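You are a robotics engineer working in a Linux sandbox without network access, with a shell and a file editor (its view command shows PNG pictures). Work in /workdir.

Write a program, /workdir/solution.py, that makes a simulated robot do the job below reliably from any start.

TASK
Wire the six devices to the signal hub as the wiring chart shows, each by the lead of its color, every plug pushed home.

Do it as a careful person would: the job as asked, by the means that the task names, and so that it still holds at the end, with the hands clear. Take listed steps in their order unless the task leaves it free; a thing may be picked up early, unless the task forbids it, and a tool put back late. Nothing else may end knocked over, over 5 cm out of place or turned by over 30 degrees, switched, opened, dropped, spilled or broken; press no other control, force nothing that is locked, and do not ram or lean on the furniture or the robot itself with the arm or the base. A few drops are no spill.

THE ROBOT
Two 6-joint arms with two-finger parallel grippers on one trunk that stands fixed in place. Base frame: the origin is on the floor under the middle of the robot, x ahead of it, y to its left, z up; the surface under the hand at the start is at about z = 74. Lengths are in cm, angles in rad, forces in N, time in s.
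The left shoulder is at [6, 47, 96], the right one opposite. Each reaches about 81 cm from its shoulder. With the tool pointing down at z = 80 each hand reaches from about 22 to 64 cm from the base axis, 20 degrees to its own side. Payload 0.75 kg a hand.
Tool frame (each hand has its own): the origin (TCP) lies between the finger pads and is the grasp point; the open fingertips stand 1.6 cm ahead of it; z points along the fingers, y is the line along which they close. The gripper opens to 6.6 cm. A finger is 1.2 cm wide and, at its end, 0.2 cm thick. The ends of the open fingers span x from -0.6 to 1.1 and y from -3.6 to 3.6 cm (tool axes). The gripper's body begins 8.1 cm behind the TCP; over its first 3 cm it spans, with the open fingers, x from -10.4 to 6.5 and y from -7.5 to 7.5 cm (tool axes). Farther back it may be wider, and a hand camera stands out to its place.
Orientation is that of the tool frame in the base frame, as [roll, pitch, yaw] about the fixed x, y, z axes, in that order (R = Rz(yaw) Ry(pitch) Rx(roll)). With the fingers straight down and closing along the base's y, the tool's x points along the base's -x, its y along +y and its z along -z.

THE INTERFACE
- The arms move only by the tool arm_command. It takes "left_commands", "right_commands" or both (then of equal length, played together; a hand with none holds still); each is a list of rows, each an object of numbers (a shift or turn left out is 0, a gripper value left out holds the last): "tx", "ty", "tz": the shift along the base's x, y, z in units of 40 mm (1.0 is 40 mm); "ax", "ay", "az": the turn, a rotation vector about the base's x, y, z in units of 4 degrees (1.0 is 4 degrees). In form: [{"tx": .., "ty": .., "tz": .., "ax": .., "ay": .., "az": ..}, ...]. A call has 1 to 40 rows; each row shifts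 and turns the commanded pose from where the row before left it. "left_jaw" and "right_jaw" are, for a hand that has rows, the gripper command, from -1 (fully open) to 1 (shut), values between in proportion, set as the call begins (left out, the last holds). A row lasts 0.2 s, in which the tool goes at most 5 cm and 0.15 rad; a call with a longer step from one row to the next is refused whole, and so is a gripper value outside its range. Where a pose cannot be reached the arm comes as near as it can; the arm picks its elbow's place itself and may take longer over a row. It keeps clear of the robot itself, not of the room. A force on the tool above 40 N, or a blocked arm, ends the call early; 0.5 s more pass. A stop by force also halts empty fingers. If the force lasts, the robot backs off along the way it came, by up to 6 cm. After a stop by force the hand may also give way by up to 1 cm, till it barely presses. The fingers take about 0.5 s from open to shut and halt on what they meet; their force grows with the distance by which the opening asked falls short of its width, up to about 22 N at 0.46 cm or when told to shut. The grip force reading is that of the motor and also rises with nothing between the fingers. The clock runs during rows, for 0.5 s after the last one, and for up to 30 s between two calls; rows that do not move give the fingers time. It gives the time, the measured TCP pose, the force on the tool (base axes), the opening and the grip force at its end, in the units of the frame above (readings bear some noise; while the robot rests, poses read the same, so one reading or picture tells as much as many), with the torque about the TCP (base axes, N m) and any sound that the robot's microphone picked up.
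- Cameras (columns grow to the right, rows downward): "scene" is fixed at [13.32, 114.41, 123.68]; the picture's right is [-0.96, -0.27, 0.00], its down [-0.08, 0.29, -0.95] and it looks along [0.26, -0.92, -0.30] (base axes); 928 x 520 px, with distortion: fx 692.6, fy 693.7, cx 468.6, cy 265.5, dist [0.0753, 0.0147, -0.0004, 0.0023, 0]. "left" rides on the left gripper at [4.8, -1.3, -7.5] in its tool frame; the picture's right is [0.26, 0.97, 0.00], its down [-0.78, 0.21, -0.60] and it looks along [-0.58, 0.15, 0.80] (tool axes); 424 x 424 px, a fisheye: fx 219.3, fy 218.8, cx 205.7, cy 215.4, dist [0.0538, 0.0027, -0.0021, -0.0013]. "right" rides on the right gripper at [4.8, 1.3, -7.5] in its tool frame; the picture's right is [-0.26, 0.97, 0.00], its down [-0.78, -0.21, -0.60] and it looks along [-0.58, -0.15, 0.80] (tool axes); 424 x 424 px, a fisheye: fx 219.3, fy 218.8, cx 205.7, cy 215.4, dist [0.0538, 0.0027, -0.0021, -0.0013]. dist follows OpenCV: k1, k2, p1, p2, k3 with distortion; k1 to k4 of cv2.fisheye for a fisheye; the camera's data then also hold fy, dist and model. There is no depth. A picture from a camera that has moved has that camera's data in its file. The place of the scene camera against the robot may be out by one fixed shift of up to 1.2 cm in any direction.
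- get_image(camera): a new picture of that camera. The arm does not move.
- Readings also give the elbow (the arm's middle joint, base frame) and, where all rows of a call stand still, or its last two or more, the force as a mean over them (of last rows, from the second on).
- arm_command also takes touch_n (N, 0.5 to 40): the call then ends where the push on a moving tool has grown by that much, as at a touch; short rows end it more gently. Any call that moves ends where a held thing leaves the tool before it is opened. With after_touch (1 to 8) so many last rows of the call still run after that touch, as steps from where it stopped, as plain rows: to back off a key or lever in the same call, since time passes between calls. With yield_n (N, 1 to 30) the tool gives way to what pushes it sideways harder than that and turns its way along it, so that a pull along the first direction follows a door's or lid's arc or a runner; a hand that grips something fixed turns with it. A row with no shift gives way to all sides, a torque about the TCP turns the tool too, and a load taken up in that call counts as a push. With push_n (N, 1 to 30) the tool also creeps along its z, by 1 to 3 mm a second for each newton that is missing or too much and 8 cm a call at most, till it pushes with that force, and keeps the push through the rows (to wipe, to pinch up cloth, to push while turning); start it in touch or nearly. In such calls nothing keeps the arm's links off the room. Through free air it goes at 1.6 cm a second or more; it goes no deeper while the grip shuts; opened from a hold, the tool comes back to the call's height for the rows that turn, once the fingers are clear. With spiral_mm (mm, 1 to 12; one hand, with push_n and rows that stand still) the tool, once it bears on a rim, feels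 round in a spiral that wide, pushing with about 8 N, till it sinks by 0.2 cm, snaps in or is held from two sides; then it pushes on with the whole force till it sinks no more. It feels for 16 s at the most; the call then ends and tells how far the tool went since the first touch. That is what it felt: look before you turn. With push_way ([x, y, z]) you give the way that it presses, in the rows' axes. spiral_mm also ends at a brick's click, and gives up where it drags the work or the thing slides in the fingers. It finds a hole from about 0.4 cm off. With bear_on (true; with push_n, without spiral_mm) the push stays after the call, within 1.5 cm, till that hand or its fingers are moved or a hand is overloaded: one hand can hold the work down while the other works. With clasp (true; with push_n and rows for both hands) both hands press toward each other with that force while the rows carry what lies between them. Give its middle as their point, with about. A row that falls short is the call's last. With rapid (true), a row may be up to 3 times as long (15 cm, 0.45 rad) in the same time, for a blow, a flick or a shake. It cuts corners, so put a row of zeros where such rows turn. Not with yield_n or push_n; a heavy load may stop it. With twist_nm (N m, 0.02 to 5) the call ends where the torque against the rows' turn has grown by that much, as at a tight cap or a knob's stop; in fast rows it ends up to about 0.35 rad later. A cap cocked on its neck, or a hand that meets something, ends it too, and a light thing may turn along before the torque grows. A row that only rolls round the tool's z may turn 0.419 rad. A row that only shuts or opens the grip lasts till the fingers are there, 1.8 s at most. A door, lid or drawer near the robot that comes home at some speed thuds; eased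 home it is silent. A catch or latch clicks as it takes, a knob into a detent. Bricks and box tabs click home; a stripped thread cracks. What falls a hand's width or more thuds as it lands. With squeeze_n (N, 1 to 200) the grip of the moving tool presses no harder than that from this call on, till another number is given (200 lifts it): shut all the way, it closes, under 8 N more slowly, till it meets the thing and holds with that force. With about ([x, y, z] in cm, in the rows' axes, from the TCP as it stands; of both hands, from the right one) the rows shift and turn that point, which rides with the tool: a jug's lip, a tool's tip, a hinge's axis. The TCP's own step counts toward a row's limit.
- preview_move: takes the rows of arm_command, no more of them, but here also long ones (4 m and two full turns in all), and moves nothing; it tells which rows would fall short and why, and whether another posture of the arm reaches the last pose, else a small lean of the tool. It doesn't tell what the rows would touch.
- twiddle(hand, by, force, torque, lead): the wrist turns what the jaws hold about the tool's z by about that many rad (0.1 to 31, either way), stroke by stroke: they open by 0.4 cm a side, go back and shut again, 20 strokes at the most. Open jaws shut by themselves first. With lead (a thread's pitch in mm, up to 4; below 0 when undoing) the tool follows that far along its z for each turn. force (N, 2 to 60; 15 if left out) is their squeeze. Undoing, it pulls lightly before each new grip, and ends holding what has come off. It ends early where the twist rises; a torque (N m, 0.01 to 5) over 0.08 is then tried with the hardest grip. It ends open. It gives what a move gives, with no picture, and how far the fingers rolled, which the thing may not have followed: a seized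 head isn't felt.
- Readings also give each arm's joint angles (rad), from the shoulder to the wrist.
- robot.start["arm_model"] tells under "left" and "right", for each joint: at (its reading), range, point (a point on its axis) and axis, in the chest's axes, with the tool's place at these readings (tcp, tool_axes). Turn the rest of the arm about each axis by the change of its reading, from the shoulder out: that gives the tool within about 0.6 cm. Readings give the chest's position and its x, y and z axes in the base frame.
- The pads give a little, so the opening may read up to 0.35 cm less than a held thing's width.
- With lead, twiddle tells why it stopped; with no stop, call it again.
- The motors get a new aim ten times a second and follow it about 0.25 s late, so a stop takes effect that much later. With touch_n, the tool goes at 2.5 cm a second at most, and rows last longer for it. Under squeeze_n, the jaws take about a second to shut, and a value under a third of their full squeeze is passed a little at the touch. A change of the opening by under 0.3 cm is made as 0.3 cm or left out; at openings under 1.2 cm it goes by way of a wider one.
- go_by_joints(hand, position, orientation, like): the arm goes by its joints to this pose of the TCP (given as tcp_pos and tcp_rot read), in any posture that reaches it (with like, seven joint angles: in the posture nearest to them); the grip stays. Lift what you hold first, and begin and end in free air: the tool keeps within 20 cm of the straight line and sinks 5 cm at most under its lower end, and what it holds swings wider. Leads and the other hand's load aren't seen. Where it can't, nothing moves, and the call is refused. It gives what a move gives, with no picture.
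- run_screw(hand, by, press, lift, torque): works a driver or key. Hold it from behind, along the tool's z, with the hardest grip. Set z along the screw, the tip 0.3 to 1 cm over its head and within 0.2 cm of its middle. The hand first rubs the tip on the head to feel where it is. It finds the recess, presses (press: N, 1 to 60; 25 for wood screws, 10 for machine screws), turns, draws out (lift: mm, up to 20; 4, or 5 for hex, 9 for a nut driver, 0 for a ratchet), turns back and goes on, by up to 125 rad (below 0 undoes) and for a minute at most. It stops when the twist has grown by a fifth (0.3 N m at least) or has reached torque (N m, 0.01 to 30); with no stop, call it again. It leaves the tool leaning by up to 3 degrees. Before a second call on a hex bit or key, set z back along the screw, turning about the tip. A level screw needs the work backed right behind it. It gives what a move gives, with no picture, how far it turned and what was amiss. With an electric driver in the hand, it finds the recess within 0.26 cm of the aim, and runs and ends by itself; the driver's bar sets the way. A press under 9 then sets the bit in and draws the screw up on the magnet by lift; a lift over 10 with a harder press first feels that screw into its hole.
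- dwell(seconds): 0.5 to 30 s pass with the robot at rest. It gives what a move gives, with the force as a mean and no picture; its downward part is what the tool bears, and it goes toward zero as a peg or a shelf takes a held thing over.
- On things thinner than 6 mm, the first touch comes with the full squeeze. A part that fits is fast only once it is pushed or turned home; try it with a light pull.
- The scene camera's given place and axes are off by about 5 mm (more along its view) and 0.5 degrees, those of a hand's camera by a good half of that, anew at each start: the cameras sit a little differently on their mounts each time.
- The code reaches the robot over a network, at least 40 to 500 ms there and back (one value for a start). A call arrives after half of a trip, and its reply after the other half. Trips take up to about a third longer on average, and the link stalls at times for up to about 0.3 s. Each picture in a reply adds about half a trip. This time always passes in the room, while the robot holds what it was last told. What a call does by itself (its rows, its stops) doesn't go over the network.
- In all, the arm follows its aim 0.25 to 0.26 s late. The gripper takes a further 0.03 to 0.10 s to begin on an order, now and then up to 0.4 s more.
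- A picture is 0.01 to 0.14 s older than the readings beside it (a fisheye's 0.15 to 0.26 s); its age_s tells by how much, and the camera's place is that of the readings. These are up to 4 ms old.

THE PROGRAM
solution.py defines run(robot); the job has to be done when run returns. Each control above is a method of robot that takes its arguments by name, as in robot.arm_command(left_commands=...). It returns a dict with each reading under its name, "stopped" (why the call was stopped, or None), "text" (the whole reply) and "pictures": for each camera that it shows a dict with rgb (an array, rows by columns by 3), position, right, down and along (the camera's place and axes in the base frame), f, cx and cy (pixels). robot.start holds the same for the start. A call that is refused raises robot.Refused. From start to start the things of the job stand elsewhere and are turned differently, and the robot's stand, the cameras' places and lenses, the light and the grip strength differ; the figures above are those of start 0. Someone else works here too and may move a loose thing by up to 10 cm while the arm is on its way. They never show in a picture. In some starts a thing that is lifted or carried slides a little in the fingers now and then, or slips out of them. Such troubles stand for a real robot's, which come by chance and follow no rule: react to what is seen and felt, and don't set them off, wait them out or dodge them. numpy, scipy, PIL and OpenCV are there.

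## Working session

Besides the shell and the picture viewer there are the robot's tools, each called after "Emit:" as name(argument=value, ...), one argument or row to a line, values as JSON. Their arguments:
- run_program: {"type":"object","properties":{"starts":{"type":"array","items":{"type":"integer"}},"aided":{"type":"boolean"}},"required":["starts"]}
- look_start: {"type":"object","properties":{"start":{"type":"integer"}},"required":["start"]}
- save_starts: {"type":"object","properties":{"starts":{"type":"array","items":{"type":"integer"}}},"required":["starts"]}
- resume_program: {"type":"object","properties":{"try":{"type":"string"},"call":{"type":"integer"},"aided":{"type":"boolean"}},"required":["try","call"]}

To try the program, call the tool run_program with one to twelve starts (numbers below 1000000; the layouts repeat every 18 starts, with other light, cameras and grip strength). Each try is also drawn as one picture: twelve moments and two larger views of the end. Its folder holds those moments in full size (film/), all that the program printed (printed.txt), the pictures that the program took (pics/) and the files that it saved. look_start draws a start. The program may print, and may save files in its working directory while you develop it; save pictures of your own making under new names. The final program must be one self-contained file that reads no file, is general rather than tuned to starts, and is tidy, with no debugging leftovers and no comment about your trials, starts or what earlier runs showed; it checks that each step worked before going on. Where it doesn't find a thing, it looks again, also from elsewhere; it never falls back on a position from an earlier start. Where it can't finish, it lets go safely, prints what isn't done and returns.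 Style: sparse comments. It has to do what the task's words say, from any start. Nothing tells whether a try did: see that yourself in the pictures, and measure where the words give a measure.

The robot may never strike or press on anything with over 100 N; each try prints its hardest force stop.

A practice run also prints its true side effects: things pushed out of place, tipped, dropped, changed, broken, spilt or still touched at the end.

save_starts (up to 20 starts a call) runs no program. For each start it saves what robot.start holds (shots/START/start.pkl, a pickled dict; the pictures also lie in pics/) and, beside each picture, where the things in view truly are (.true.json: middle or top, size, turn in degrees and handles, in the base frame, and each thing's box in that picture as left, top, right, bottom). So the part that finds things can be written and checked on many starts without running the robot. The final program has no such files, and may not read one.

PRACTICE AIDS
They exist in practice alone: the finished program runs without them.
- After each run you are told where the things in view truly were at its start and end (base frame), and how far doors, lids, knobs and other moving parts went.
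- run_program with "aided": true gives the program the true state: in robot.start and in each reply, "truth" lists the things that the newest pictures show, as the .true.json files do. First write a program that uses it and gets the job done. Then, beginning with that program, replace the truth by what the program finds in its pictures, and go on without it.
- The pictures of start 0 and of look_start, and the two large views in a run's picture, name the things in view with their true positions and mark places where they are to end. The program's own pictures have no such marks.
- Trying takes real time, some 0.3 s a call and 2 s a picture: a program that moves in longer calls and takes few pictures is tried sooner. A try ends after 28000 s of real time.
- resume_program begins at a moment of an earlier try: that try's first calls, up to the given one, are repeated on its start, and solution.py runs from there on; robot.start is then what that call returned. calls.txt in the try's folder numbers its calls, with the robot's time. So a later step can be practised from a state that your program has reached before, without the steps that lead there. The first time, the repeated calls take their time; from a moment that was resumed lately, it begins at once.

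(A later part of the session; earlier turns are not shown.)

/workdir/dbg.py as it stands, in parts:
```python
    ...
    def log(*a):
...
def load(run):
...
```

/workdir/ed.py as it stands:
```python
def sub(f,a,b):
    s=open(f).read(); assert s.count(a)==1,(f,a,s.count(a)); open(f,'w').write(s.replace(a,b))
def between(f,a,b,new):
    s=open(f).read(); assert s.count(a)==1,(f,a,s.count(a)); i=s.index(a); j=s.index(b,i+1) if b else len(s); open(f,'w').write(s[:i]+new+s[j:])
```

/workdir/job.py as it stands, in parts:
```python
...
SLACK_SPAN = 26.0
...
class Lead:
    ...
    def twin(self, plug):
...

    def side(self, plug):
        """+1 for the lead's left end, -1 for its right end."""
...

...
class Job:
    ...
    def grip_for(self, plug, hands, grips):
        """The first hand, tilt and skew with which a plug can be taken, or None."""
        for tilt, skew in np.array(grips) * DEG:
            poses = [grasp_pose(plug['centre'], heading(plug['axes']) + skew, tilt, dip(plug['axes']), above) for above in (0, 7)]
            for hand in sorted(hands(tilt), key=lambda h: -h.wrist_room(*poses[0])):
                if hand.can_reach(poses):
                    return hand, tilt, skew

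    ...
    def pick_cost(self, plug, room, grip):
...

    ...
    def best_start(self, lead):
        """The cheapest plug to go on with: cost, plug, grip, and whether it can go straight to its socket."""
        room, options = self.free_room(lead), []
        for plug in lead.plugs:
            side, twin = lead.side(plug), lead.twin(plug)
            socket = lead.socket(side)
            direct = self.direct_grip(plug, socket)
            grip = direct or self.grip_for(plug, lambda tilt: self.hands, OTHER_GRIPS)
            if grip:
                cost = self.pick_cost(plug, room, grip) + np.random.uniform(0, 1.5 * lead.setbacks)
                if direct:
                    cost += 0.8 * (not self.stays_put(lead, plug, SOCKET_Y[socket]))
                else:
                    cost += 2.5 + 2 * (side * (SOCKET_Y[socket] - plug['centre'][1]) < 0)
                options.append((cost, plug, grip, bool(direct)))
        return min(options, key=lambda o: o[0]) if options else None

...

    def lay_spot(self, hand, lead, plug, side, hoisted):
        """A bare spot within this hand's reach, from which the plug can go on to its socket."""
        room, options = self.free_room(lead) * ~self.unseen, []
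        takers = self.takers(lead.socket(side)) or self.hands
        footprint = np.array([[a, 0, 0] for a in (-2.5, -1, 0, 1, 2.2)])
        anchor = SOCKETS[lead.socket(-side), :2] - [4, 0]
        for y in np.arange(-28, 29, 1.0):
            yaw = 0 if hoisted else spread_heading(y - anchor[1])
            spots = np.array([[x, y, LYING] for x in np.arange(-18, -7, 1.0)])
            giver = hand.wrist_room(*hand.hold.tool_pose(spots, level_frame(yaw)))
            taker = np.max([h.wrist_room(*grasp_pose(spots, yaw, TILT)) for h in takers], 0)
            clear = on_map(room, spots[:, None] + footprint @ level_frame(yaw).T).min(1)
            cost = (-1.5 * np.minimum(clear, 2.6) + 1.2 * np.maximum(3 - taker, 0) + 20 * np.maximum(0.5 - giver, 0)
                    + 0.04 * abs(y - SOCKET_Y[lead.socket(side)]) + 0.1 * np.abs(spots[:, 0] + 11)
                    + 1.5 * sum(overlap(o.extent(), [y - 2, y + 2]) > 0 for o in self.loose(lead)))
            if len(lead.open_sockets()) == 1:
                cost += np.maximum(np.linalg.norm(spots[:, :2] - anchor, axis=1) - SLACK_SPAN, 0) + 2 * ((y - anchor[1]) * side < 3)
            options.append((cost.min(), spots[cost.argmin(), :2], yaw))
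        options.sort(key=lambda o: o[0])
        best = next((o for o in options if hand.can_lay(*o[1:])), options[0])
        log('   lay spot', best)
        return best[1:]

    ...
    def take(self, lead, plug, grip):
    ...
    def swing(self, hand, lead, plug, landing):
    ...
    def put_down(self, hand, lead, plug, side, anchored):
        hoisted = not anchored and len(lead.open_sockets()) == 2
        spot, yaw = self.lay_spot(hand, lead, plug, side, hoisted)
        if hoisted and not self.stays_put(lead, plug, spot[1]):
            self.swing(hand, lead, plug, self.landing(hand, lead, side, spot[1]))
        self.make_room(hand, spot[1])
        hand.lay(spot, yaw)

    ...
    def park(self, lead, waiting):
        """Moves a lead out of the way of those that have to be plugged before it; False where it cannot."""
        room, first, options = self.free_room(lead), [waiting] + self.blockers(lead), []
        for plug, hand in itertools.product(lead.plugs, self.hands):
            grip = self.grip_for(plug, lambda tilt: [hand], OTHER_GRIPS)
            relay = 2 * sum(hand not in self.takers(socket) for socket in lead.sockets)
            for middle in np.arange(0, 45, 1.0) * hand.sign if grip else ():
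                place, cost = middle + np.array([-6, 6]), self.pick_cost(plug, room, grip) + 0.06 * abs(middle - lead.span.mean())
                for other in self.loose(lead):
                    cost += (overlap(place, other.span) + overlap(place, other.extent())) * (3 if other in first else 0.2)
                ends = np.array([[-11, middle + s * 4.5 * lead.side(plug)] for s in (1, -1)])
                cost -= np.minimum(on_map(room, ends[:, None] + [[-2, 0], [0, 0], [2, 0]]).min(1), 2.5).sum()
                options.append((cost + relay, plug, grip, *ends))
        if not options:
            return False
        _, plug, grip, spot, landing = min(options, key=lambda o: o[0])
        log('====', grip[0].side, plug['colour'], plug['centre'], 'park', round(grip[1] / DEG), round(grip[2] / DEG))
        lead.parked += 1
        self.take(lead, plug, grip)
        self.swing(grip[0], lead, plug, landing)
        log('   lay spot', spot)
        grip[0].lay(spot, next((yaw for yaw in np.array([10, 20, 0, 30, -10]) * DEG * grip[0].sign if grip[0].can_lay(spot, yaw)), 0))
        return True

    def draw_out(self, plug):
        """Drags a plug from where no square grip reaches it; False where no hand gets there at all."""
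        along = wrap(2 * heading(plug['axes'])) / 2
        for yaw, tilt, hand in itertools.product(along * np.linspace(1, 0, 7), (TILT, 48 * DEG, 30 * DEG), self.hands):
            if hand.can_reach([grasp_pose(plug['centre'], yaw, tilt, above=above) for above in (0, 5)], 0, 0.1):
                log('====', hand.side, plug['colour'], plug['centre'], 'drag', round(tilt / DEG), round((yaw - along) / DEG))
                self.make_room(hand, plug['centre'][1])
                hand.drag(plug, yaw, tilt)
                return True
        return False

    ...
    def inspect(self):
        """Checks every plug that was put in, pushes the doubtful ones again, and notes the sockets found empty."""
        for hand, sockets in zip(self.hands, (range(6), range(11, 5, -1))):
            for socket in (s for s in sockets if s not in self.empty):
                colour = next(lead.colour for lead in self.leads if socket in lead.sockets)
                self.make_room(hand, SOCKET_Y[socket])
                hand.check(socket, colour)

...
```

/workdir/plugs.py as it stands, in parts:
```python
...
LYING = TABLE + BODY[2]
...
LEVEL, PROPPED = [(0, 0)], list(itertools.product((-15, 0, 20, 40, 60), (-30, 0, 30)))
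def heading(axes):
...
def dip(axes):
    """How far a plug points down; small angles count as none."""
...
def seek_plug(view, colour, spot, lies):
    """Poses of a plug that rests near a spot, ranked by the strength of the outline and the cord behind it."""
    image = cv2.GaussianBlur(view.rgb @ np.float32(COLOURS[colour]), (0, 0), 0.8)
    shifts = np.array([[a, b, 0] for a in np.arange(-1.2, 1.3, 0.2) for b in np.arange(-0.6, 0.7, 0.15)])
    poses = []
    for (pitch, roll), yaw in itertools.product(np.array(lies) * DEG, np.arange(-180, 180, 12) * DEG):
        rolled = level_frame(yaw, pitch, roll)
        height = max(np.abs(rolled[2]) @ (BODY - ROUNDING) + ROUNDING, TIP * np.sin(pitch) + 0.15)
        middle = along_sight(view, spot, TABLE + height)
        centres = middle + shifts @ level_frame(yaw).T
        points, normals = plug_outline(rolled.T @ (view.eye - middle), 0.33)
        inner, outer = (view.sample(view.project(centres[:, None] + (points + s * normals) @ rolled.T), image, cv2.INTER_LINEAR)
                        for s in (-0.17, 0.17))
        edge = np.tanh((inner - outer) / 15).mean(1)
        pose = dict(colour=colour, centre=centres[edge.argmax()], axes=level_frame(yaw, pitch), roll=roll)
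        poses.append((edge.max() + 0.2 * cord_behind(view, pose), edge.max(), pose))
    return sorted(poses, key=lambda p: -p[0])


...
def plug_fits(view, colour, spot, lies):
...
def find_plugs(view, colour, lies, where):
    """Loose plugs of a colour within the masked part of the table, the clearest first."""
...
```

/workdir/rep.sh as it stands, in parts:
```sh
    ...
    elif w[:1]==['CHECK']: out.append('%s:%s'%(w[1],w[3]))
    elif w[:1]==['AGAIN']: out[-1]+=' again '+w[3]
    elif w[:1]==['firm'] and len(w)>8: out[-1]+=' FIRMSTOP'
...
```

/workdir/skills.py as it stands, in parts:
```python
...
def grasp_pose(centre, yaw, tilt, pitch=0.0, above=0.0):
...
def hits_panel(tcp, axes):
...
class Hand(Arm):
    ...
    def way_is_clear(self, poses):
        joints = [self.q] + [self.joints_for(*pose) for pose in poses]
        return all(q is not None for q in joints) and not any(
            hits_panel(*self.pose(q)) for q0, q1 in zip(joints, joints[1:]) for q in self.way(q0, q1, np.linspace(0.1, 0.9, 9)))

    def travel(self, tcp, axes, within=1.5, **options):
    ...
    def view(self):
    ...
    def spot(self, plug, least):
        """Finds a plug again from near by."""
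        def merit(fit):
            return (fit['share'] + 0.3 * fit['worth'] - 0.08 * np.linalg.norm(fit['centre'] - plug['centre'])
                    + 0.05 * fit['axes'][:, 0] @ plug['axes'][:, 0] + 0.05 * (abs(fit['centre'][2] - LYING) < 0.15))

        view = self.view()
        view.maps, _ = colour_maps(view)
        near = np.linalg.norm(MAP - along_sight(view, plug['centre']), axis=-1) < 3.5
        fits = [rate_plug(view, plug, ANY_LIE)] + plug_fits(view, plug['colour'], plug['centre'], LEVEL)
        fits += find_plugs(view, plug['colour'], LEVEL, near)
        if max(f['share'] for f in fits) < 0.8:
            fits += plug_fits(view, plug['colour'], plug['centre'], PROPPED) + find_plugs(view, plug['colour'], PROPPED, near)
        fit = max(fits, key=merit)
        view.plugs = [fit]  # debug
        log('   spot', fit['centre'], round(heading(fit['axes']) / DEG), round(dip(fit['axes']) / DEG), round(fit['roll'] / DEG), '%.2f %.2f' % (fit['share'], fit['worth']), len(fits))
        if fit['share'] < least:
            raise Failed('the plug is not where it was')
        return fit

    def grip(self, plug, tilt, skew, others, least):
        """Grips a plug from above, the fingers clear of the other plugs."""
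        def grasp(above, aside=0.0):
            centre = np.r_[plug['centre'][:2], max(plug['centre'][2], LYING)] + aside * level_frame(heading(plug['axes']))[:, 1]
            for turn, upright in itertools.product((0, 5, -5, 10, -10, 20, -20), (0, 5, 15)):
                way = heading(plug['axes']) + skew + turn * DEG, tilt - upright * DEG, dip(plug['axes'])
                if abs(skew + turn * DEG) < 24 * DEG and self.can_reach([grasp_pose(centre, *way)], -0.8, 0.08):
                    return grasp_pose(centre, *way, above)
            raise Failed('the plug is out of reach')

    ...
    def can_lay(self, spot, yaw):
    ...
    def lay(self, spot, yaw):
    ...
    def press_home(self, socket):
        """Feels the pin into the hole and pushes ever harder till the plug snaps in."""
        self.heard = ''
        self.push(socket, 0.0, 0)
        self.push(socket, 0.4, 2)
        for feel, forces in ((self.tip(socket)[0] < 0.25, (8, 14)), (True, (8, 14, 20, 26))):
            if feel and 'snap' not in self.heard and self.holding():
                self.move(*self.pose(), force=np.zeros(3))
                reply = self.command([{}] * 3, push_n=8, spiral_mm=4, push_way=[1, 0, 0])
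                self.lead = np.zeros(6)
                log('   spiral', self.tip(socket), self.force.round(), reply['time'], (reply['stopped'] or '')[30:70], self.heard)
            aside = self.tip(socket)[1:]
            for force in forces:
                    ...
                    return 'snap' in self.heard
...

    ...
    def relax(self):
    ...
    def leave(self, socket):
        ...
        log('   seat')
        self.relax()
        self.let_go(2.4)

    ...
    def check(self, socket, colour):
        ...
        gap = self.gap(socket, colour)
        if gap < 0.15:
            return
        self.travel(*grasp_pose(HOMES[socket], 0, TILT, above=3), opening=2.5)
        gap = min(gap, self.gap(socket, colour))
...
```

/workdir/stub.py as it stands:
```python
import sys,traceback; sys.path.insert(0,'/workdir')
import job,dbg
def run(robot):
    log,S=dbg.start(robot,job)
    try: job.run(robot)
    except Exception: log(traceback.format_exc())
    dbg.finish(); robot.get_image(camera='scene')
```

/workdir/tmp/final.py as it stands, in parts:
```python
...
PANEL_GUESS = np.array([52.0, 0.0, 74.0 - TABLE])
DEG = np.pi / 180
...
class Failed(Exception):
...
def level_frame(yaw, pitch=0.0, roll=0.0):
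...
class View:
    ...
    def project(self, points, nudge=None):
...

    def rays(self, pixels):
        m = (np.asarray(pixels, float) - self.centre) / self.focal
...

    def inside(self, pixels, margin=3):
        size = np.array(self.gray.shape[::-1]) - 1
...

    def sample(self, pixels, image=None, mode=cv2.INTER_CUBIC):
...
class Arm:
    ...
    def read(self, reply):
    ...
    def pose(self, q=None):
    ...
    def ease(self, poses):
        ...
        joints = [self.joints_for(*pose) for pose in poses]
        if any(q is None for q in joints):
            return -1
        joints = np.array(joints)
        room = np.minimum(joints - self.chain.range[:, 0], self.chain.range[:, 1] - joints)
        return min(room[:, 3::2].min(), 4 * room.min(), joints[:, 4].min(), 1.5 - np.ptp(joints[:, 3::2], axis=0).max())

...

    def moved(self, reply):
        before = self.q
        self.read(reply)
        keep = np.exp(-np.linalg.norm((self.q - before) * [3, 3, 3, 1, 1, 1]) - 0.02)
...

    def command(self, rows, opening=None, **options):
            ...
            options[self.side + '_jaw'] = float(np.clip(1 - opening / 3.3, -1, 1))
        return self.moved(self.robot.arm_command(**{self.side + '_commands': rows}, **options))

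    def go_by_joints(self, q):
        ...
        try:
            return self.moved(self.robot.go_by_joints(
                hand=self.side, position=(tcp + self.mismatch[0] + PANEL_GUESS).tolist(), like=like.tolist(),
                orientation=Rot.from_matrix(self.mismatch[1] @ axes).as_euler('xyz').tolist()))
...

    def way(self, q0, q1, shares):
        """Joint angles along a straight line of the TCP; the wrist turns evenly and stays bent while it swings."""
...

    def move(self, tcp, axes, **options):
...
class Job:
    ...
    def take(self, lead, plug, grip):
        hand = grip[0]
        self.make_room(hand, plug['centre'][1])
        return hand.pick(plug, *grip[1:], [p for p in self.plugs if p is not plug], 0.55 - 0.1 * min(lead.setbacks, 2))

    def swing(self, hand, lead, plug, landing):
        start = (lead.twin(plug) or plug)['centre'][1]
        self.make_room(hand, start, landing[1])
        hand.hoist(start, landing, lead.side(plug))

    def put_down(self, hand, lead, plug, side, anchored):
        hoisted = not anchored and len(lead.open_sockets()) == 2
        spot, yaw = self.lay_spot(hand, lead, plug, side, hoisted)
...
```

```bash
cd /workdir && sed -n '/==== right white.* 6 44/,/seat/p' runs/032_start54/log.txt | grep -v "   go\|   see" | cut -c1-150; grep -B1 "CHECK 6" runs/032_start54/log.txt | cut -c1-130; echo; sed -n '/==== left red.* 4 44/,/seat/p' runs/032_start59/log.txt | grep -v "   go\|   see" | cut -c1-150; grep -B1 "CHECK 4" runs/032_start59/log.txt | cut -c1-130; echo;  sed -n '/==== left red.* 4 44/,/seat/p' runs/032_start53/log.txt | grep -v "   go\|   see" | cut -c1-150; grep -B1 "CHECK 4" runs/032_start53/log.txt | cut -c1-130; cat sv.py
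```

```text
==== right white [-5.69  2.6  -3.74] 6 44 0
   spot [-5.95  2.61 -3.53] -7 0 0 0.98 0.95 5
   spot [-5.87  2.61 -3.61] -7 0 1 0.91 0.86 5
   shut 1.4 [-0.14 -0.18 -0.2 ] 1.4 1.4
   cord at 2.3
   hold 0.81 3 [ 0.62 -0.01 -1.05] [ 0.   -0.94  0.07] 0
   hold 0.95 3 [ 0.63 -0.01 -1.05] [ 0.   -0.62 -0.19] 0
   tip [-3.42  0.12  0.33]
   hold 0.95 3 [ 0.51  0.01 -1.05] [ 0.   -1.82 -0.35] 0
   tip [-1.63 -0.15 -0.28]
   hold 1.00 3 [ 0.47  0.02 -1.03] [ 0.   -1.09 -0.39] 0
   tip [-0.63 -0.07 -0.21]
   tip [-0.56 -0.15 -0.11]
   tip [-0.57 -0.15 -0.1 ]
   push 0 [-0.39  0.32 -0.17] [-7. -7.  4.]  
   push 2 [-0.34  0.4  -0.25] [-14. -12.   5.]  
   spiral [-0.25  1.2  -0.48] [ 4.  5. -1.] 255.0  the arm was blocked; the commanded pose 
   hold 1.00 3 [ 0.57  0.02 -1.02] [ 0.   -0.16 -0.07] 0
   tip [-3.    0.98 -0.76]
   hold 1.00 3 [ 0.54  0.   -1.05] [ 0.   -0.7  -0.23] 0
   tip [-1.39 -0.06  0.02]
   hold 1.00 3 [ 0.58 -0.   -1.05] [ 0.   -0.29 -0.25] 0
   tip [-0.6   0.05 -0.1 ]
   push 0 [-0.23  0.02  0.12] [-7. -5.  3.]  
   push 2 [-0.17  0.04  0.08] [-17. -15.   8.]  
   spiral [0.7  0.04 0.1 ] [1. 4. 2.] 272.1  it sank and bears again, or is held fro snap
   firm 16 [ 0.01 -0.05 -0.01] [-18. -13.   3.] 
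   firm 21 [ 0.02 -0.04 -0.  ] [-16.  -4.   1.] 
   firm 26 [ 0.03 -0.05 -0.01] [-22. -14.   2.] 
   seat
   see [] 21 True [ 0.03 -0.02 -0.   -0.03 -0.05 -0.04] 0.6 #178
CHECK 6 white 0.08/0.94 7

==== left red [-10.46  14.61  -3.81] 4 44 0
   spot [-10.5   14.72  -3.69] -7 0 0 0.98 0.98 4
   spot [-10.51  14.71  -3.67] -7 0 0 1.00 0.97 4
   shut 1.39 [ 0.    0.05 -0.08] 1.4 1.4
   cord at 74.4
   hold 1.00 3 [ 0.51  0.04 -1.23] [ 0.   -0.26  0.55] 0
   hold 1.00 3 [ 0.51  0.04 -1.23] [ 0.   -0.64  0.28] 0
   tip [-3.57  0.    0.09]
   hold 1.00 3 [ 0.51  0.04 -1.23] [ 0.   -0.69  0.33] 0
   tip [-1.42 -0.05 -0.15]
   hold 1.00 3 [ 0.52  0.05 -1.23] [ 0.   -0.7   0.23] 0
   tip [-0.57  0.03 -0.16]
   tip [-0.54  0.18 -0.22]
   tip [-0.43 -0.31  0.22]
   push 0 [-0.08  0.03 -0.13] [-7. 11.  4.]  
   push 2 [ 0.09 -0.03 -0.09] [-10.  10.   5.]  
   spiral [ 0.9   0.   -0.05] [-5. 10.  0.] 129.4 it sank and bears again, or is held from snap
   firm 16 [ 0.01 -0.04 -0.03] [-20.  16.   6.] 
   firm 21 [ 0.02 -0.07 -0.06] [-23.  19.   3.] 
   seat
   see [] 12 True [ 0.03  0.06 -0.01 -0.07 -0.03 -0.02] 0.8 #167
CHECK 4 red 0.10/1.00 1

==== left red [-6.56  5.57 -3.75] 4 44 0
   spot [-6.59  5.59 -3.63] 0 0 -1 0.98 0.97 4
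   spot [-6.53  5.61 -3.7 ] 1 0 0 1.00 0.97 4
   shut 1.39 [-0.2  -0.06 -0.03] 1.4 1.4
   cord at 67.3
   hold 1.00 3 [ 0.68  0.03 -1.32] [-0.   -0.74 -0.24] 0
   hold 1.00 3 [ 0.68  0.04 -1.32] [ 0.    0.04 -0.08] 0
   tip [-3.55 -0.4   0.27]
   hold 1.00 3 [ 0.67  0.04 -1.31] [ 0.   -0.39 -0.02] 0
   tip [-1.46 -0.11  0.11]
   hold 1.00 3 [ 0.68  0.04 -1.31] [ 0.   -0.27 -0.16] 0
   tip [-0.63 -0.08 -0.11]
   push 0 [-0.21 -0.13 -0.02] [-7. 11.  3.]  
   push 2 [ 0.01 -0.07  0.01] [-14.  16.   6.]  
   spiral [ 0.88 -0.04 -0.04] [-5.  9.  1.] 161.2 it sank and bears again, or is held from snap
   firm 16 [ 0.04 -0.08 -0.03] [-22.  18.   6.] 
   seat
   see [] 14 True [ 0.01  0.03 -0.01 -0.08  0.01 -0.1 ] 0.6 #154
CHECK 4 red 0.13/1.00 -1
import dbg,sys
from plugs import *
from vw import *
def drawfit(v):
    def d(im,tr):
        for f in getattr(v,'plugs',[]):
            for p,g in zip(v.project(f['centre']+f['points']@f['axes'].T),f['good']):
                cv2.circle(im,tr(p),12,(0,255,255) if g else (255,0,255),-1,shift=4)
    return d
if __name__=='__main__':
    ims=[]; full=len(sys.argv)>2 and 'f' in sys.argv[2]
    for part in sys.argv[1].split(';'):
        run,idx=part.split(':'); V=dbg.load(run)
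        for i in map(int,idx.split(',')):
            ims.append(show(V[i],f'{run[4:]} #{i}',(0,0,424,424) if full else (102,170,342,410),1 if full else 1.7,drawfit(V[i])))
    save(ims,min(len(ims),4))
```

```bash
cd /workdir && cat > t22.py <<'E'
import dbg,sys
from job import *
ims=[]
for run,n,s in (('032_start54',178,6),('032_start59',167,4),('032_start53',154,4),('032_start55',None,4)):
    V=dbg.load(run)
    if n is None:
        import re
        L=open(f'runs/{run}/log.txt').read().split('\n'); i=[k for k,l in enumerate(L) if l.startswith('CHECK 4')][0]; n=int(re.search(r'#(\d+)',L[i-1]).group(1))
    v=V[n]; u,w=v.project(SOCKETS[s]-[2,0,0]); im=cv2.getRectSubPix(v.rgb,(110,110),(u,w)); im=255*(np.clip(im,0,255)/255)**0.7
    ims.append(cv2.resize(im,(400,400),interpolation=cv2.INTER_CUBIC).clip(0,255).astype(np.uint8))
cv2.imwrite('tmp/m.png',np.hstack(ims)[...,::-1])
E
python3 t22.py
```

```text
(no output)
```

View /workdir/tmp/m.png

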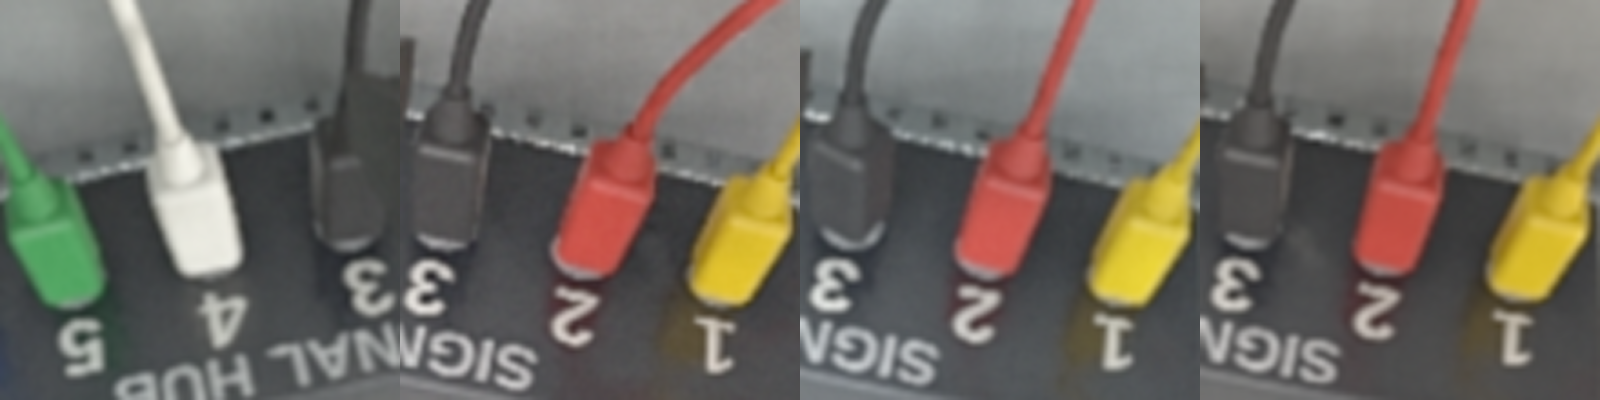

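```bash
cd /workdir && cat > /tmp/p.py <<'E'
from ed import *
sub('job.py',"""        _, plug, grip, spot, landing = min(options, key=lambda o: o[0])
""","""        _, plug, grip, spot, landing = min(options, key=lambda o: o[0])
        if all(np.linalg.norm(np.array([spot, landing]) - p['centre'][:2], axis=1).min() < 3.5 for p in lead.plugs):
            return False
""")
sub('job.py','''plugged before it; False where it cannot."""''','''plugged before it; False where it is left lying."""''')
E
PYTHONPATH=. python3 /tmp/p.py; python3 build.py tmp/final.py; python3 -m pyflakes tmp/final.py 2>&1 | head; cat > t23.py <<'E'
import ast,re,sys,collections
s=open(sys.argv[1]).read(); t=ast.parse(s)
words=collections.Counter(re.findall(r'[A-Za-z_]\w*',s))
for n in ast.walk(t):
    if isinstance(n,(ast.FunctionDef,ast.ClassDef)) and words[n.name]<2: print('unused def',n.name)
    if isinstance(n,ast.Name) and isinstance(n.ctx,ast.Store) and words[n.id]<2: print('unused',n.id,n.lineno)
    if isinstance(n,ast.Attribute) and isinstance(n.ctx,ast.Store) and not any(isinstance(m,ast.Attribute) and m.attr==n.attr and isinstance(m.ctx,ast.Load) for m in ast.walk(t)): print('attr never read',n.attr,n.lineno)
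    if isinstance(n,ast.FunctionDef):
        st={m.id for m in ast.walk(n) if isinstance(m,ast.Name) and isinstance(m.ctx,ast.Store)}|{a.arg for a in n.args.args}
        ld={m.id for m in ast.walk(n) if isinstance(m,ast.Name) and isinstance(m.ctx,ast.Load)}
        if st-ld-{'_','self'}: print(n.name,st-ld-{'_','self'})
for i,l in enumerate(s.split('\n')):
    if len(l)>125: print(i+1,len(l),l.strip()[:60])
print([l.strip() for l in s.split('\n') if '#' in l])
E
python3 t23.py tmp/final.py
```

```text
1654 lines; long: [1481, 1570] 
python3.13: No module named pyflakes
unused def run
unused def rays
press_home {'reply'}
best_start {'twin'}
lay_spot {'plug'}
705 128 inner, outer = (view.sample(view.project(centres[:, None] + 
990 128 hits_panel(*self.pose(q)) for q0, q1 in zip(joints, joints[1
1050 126 fits += plug_fits(view, plug['colour'], plug['centre'], PROP
1059 128 centre = np.r_[plug['centre'][:2], max(plug['centre'][2], LY
1393 130 poses = [grasp_pose(plug['centre'], heading(plug['axes']) + 
1481 132 cost += np.maximum(np.linalg.norm(spots[:, :2] - anchor, axi
1556 130 place, cost = middle + np.array([-6, 6]), self.pick_cost(plu
1570 134 grip[0].lay(spot, next((yaw for yaw in np.array([10, 20, 0, 
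["# Panel frame: x into the sockets' face, y along the row to the left, z up from the socket row.", '# Tool frame, y measured outward from the pad: three edges of a finger, and its whole outline from the camera.', '# Plug frame: origin in the middle of the body, x toward the pin.', '# The cords of a plugged lead hang in the air, sinking from the sockets to the table.', '# Board frame: u to the right, v up the leaning board.', '# Corners of the gripper in the tool frame: finger rail, motor, camera and wrist.']
```

```bash
cd /workdir && grep -ln "\.rays(" *.py; cat > /tmp/p.py <<'E'
from ed import *
between('core.py',"    def rays(self, pixels):","    def inside(","")
sub('skills.py',"""                reply = self.command([{}] * 3, push_n=8, spiral_mm=4, push_way=[1, 0, 0])
""","""                self.command([{}] * 3, push_n=8, spiral_mm=4, push_way=[1, 0, 0])
""")
sub('skills.py',"self.force.round(), reply['time'], (reply['stopped'] or '')[30:70], self.heard)","self.force.round(), self.heard)")
sub('skills.py',"                self.move(*self.pose(), force=np.zeros(3))\n                self.command([{}] * 3, push_n","                self.relax()\n                self.command([{}] * 3, push_n")
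sub('job.py',"            side, twin = lead.side(plug), lead.twin(plug)\n","            side = lead.side(plug)\n")
sub('job.py',"def lay_spot(self, hand, lead, plug, side, hoisted):","def lay_spot(self, hand, lead, side, hoisted):")
sub('job.py',"self.lay_spot(hand, lead, plug, side, hoisted)","self.lay_spot(hand, lead, side, hoisted)")
sub('plugs.py',"""        inner, outer = (view.sample(view.project(centres[:, None] + (points + s * normals) @ rolled.T), image, cv2.INTER_LINEAR)
                        for s in (-0.17, 0.17))
""","""        inner, outer = (view.sample(view.project(centres[:, None] + (points + s * normals) @ rolled.T),
                                    image, cv2.INTER_LINEAR) for s in (-0.17, 0.17))
""")
sub('skills.py',"""        return all(q is not None for q in joints) and not any(
            hits_panel(*self.pose(q)) for q0, q1 in zip(joints, joints[1:]) for q in self.way(q0, q1, np.linspace(0.1, 0.9, 9)))
""","""        if any(q is None for q in joints):
            return False
        shares = np.linspace(0.1, 0.9, 9)
        return not any(hits_panel(*self.pose(q)) for q0, q1 in zip(joints, joints[1:]) for q in self.way(q0, q1, shares))
""")
sub('skills.py',"""            fits += plug_fits(view, plug['colour'], plug['centre'], PROPPED) + find_plugs(view, plug['colour'], PROPPED, near)
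""","""            fits += plug_fits(view, plug['colour'], plug['centre'], PROPPED)
            fits += find_plugs(view, plug['colour'], PROPPED, near)
""")
sub('skills.py',"""            centre = np.r_[plug['centre'][:2], max(plug['centre'][2], LYING)] + aside * level_frame(heading(plug['axes']))[:, 1]
""","""            centre = np.r_[plug['centre'][:2], max(plug['centre'][2], LYING)]
            centre += aside * level_frame(heading(plug['axes']))[:, 1]
""")
sub('job.py',"""            poses = [grasp_pose(plug['centre'], heading(plug['axes']) + skew, tilt, dip(plug['axes']), above) for above in (0, 7)]
""","""            poses = [grasp_pose(plug['centre'], heading(plug['axes']) + skew, tilt, dip(plug['axes']), above)
                     for above in (0, 7)]
""")
sub('job.py',"""                cost += np.maximum(np.linalg.norm(spots[:, :2] - anchor, axis=1) - SLACK_SPAN, 0) + 2 * ((y - anchor[1]) * side < 3)
""","""                cost += np.maximum(np.linalg.norm(spots[:, :2] - anchor, axis=1) - SLACK_SPAN, 0)
                cost += 2 * ((y - anchor[1]) * side < 3)
""")
sub('job.py',"""                place, cost = middle + np.array([-6, 6]), self.pick_cost(plug, room, grip) + 0.06 * abs(middle - lead.span.mean())
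""","""                place = middle + np.array([-6, 6])
                cost = self.pick_cost(plug, room, grip) + 0.06 * abs(middle - lead.span.mean())
""")
between('job.py',"        log('====', grip[0].side, plug['colour'], plug['centre'], 'park'","    def draw_out","""        hand = grip[0]
        log('====', hand.side, plug['colour'], plug['centre'], 'park', round(grip[1] / DEG), round(grip[2] / DEG))
        lead.parked += 1
        self.take(lead, plug, grip)
        self.swing(hand, lead, plug, landing)
        log('   lay spot', spot)
        yaws = np.array([10, 20, 0, 30, -10]) * DEG * hand.sign
        hand.lay(spot, next((yaw for yaw in yaws if hand.can_lay(spot, yaw)), 0))
        return True

""")
E
PYTHONPATH=. python3 /tmp/p.py; python3 build.py tmp/final.py; python3 t23.py tmp/final.py | head -20; sed -n '/^class Job/,$p' tmp/final.py | sed -n '/def survey/,/def free_room/p;/def way_out/,/def swing/p;/def bring/,/def park/p;/def wire/,$p'
```

```text
1655 lines; long: [] 
unused def run
["# Panel frame: x into the sockets' face, y along the row to the left, z up from the socket row.", '# Tool frame, y measured outward from the pad: three edges of a finger, and its whole outline from the camera.', '# Plug frame: origin in the middle of the body, x toward the pin.', '# The cords of a plugged lead hang in the air, sinking from the sockets to the table.', '# Board frame: u to the right, v up the leaning board.', '# Corners of the gripper in the tool frame: finger rail, motor, camera and wrist.']
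    def survey(self):
        """Looks over the table; where plugs are missing or unclear, from more places and for more ways of lying."""
        views, found = [], []

        def unclear():
            clear = [p['colour'] for p in distinct(found) if p['worth'] > CLEAR]
            return [lead.colour for lead in self.leads if clear.count(lead.colour) < len(lead.open_sockets())]

        for asides, back in OUTLOOKS:
            for hand, aside in sorted(zip(self.hands, asides), key=lambda pair: -pair[1]):
                hand.rest(aside, back)
            fresh = [hand.view() for hand in self.hands]
            for view in fresh:
                view.maps, view.seen = colour_maps(view)
                views.append(view)
            for lies in (LEVEL, PROPPED):
                for view, colour in itertools.product(fresh, unclear()):
                    known = ([(p['centre'], p['axes']) for p in found if p['worth'] > 0.85]
                             + [(HOMES[s], np.eye(3)) for s in range(12) if s not in self.empty])
                    plugs = find_plugs(view, colour, lies, ~np.any([~BARE] + [covered(view, *k) for k in known], 0))
                    found += [p for p in plugs if p['worth'] > 0.4]
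            if not unclear():
                break
        for lead in self.leads:
            lead.plugs = [p for p in distinct(found) if p['colour'] == lead.colour][:len(lead.open_sockets())]
        self.plugs = [p for lead in self.leads for p in lead.plugs]
        nearest = np.argmin([np.linalg.norm(MAP - v.eye, axis=-1) + 999 * ~v.seen for v in views], 0)
        for lead in self.leads:
            maps = [on_map(v.maps[lead.colour], along_sight(v, MAP if lead.open_sockets() else SAG)) for v in views]
            lead.covers = long_parts(np.choose(nearest, maps))
            if not lead.open_sockets():
                lead.covers &= np.abs(MAP[..., 1] - lead.span.mean()) < np.ptp(lead.span) / 2 + 3
        self.unseen = ~np.any([v.seen for v in views], 0)

    def free_room(self, lead):
    def way_out(self, lead, plug, grip):
        """A shift that takes a plug from under a plugged cord, which the fingers would catch; None where none is needed."""
        cords = np.any([other.covers & (not other.open_sockets()) for other in self.leads], 0)
        clear, room = ndimage.distance_transform_edt(~cords) / MAP_PER_CM, self.free_room(lead)
        front = plug['centre'] + np.outer([-0.5, 0.5, 1.5, 2.2], plug['axes'][:, 0])
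        shifts = np.array([[x, y, 0] for x in np.arange(-4, 2.1, 0.5) for y in np.arange(-4, 4.1, 0.5)])
        gain = (np.minimum(on_map(room, front + shifts[:, None]).min(1), 2.6) - 0.12 * np.linalg.norm(shifts, axis=1)
                - 9 * (plug['centre'][0] + shifts[:, 0] > -5))
        if cords.any() and on_map(clear, front).min() < 1.4:
            hand, tilt, skew = grip
            for shift in shifts[np.argsort(-gain)[:40]]:
                if hand.can_reach([grasp_pose(plug['centre'] + shift, heading(plug['axes']) + skew, tilt)], 0, 0.15):
                    return shift

    def take(self, lead, plug, grip):
        hand, others, least = grip[0], [p for p in self.plugs if p is not plug], 0.55 - 0.1 * min(lead.setbacks, 2)
        self.make_room(hand, plug['centre'][1])
        hand.grip(plug, *grip[1:], others, least)
        shift = self.way_out(lead, plug, grip)
        if shift is not None:
            hand.slide(shift)
            hand.grip(dict(plug, centre=plug['centre'] + shift), *grip[1:], others, least)
        return hand.lift()

    def swing(self, hand, lead, plug, landing):
    def bring(self, lead, plug, grip):
        """Takes a plug to its socket; where that cannot be done in one go, lays it down in a better place."""
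        hand, side, landed = grip[0], lead.side(plug), False
        socket = lead.socket(side)
        try:
            if self.take(lead, plug, grip) and hand.can_reach([hand.hold.seating_pose(socket, 1.0)], -0.3, 0.1):
                if not self.stays_put(lead, plug, SOCKET_Y[socket]):
                    self.swing(hand, lead, plug, self.landing(hand, lead, side, SOCKET_Y[socket]))
                landed = True
                self.make_room(hand, SOCKET_Y[socket])
                hand.insert(socket)
                return
        except Failed:
            lead.setbacks += 1
        if hand.holding():
            self.put_down(hand, lead, plug, side, landed)
        else:
            hand.let_go()

    def park(self, lead, waiting):
    def wire(self):
        """Plugs and checks in turn till a check finds all in place."""
        idle = 0
        while self.steps < MOST_STEPS and idle < 3:
            self.steps += 1
            try:
                if self.empty and self.step():
                    continue
                self.inspect()
                if not self.empty:
                    return
                idle += 1
            except Failed:
                self.free_hands()
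        raise Failed('the plugs could not all be put in and checked')

    def withdraw(self):
        self.free_hands()
        for hand in sorted(self.hands, key=lambda h: -h.pose()[0][1] * h.sign):
            try:
                hand.rest(30)
            except Failed as reason:
                print(f'The {hand.side} hand could not be drawn back: {reason}')


def run(robot):
    job = Job(robot)
    try:
        job.begin()
        job.read_wiring()
        job.wire()
    except Failed as reason:
        print('Not finished:', reason)
        for lead in job.leads:
            if lead.open_sockets():
                print(f'The {lead.colour} lead has {len(lead.open_sockets())} of its plugs not put in.')
    finally:
        job.withdraw()
```

```bash
cd /workdir && cat > /tmp/p.py <<'E'
from ed import *
sub('skills.py',"""        if gap < 0.15:
            return
""","""        if gap < 0.15:
            return self.empty.discard(socket)
""")
sub('job.py',"""        \"\"\"Checks every plug that was put in, pushes the doubtful ones again, and notes the sockets found empty.\"\"\"
""","")
sub('job.py',"for socket in (s for s in sockets if s not in self.empty):","for socket in sockets:")
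sub('core.py',"""        return self.moved(self.robot.arm_command(**{self.side + '_commands': rows}, **options))
""","""        return self.call(self.robot.arm_command, **{self.side + '_commands': rows}, **options)
""")
between('core.py',"""        try:
            return self.moved(self.robot.go_by_joints(""","    def way(self","""        return self.call(self.robot.go_by_joints, hand=self.side, like=like.tolist(),
                         position=(tcp + self.mismatch[0] + PANEL_GUESS).tolist(),
                         orientation=Rot.from_matrix(self.mismatch[1] @ axes).as_euler('xyz').tolist())

""")
sub('core.py',"""    def moved(self, reply):
        before = self.q
""","""    def call(self, control, **arguments):
        try:
            reply = control(**arguments)
        except self.robot.Refused as refusal:
            raise Failed(str(refusal)) from None
        before = self.q
""")
E
PYTHONPATH=. python3 /tmp/p.py; grep -n "moved" *.py; sed -i "s/elif w\[:1\]==\['AGAIN'\]: out\[-1\]+=' again '+w\[3\]/elif w[:1]==['AGAIN']: out[-1]+=' again '+w[3][:4]/" rep.sh; python3 build.py tmp/final.py; cp stub.py solution.py
```

```text
1655 lines; long: [] 
```

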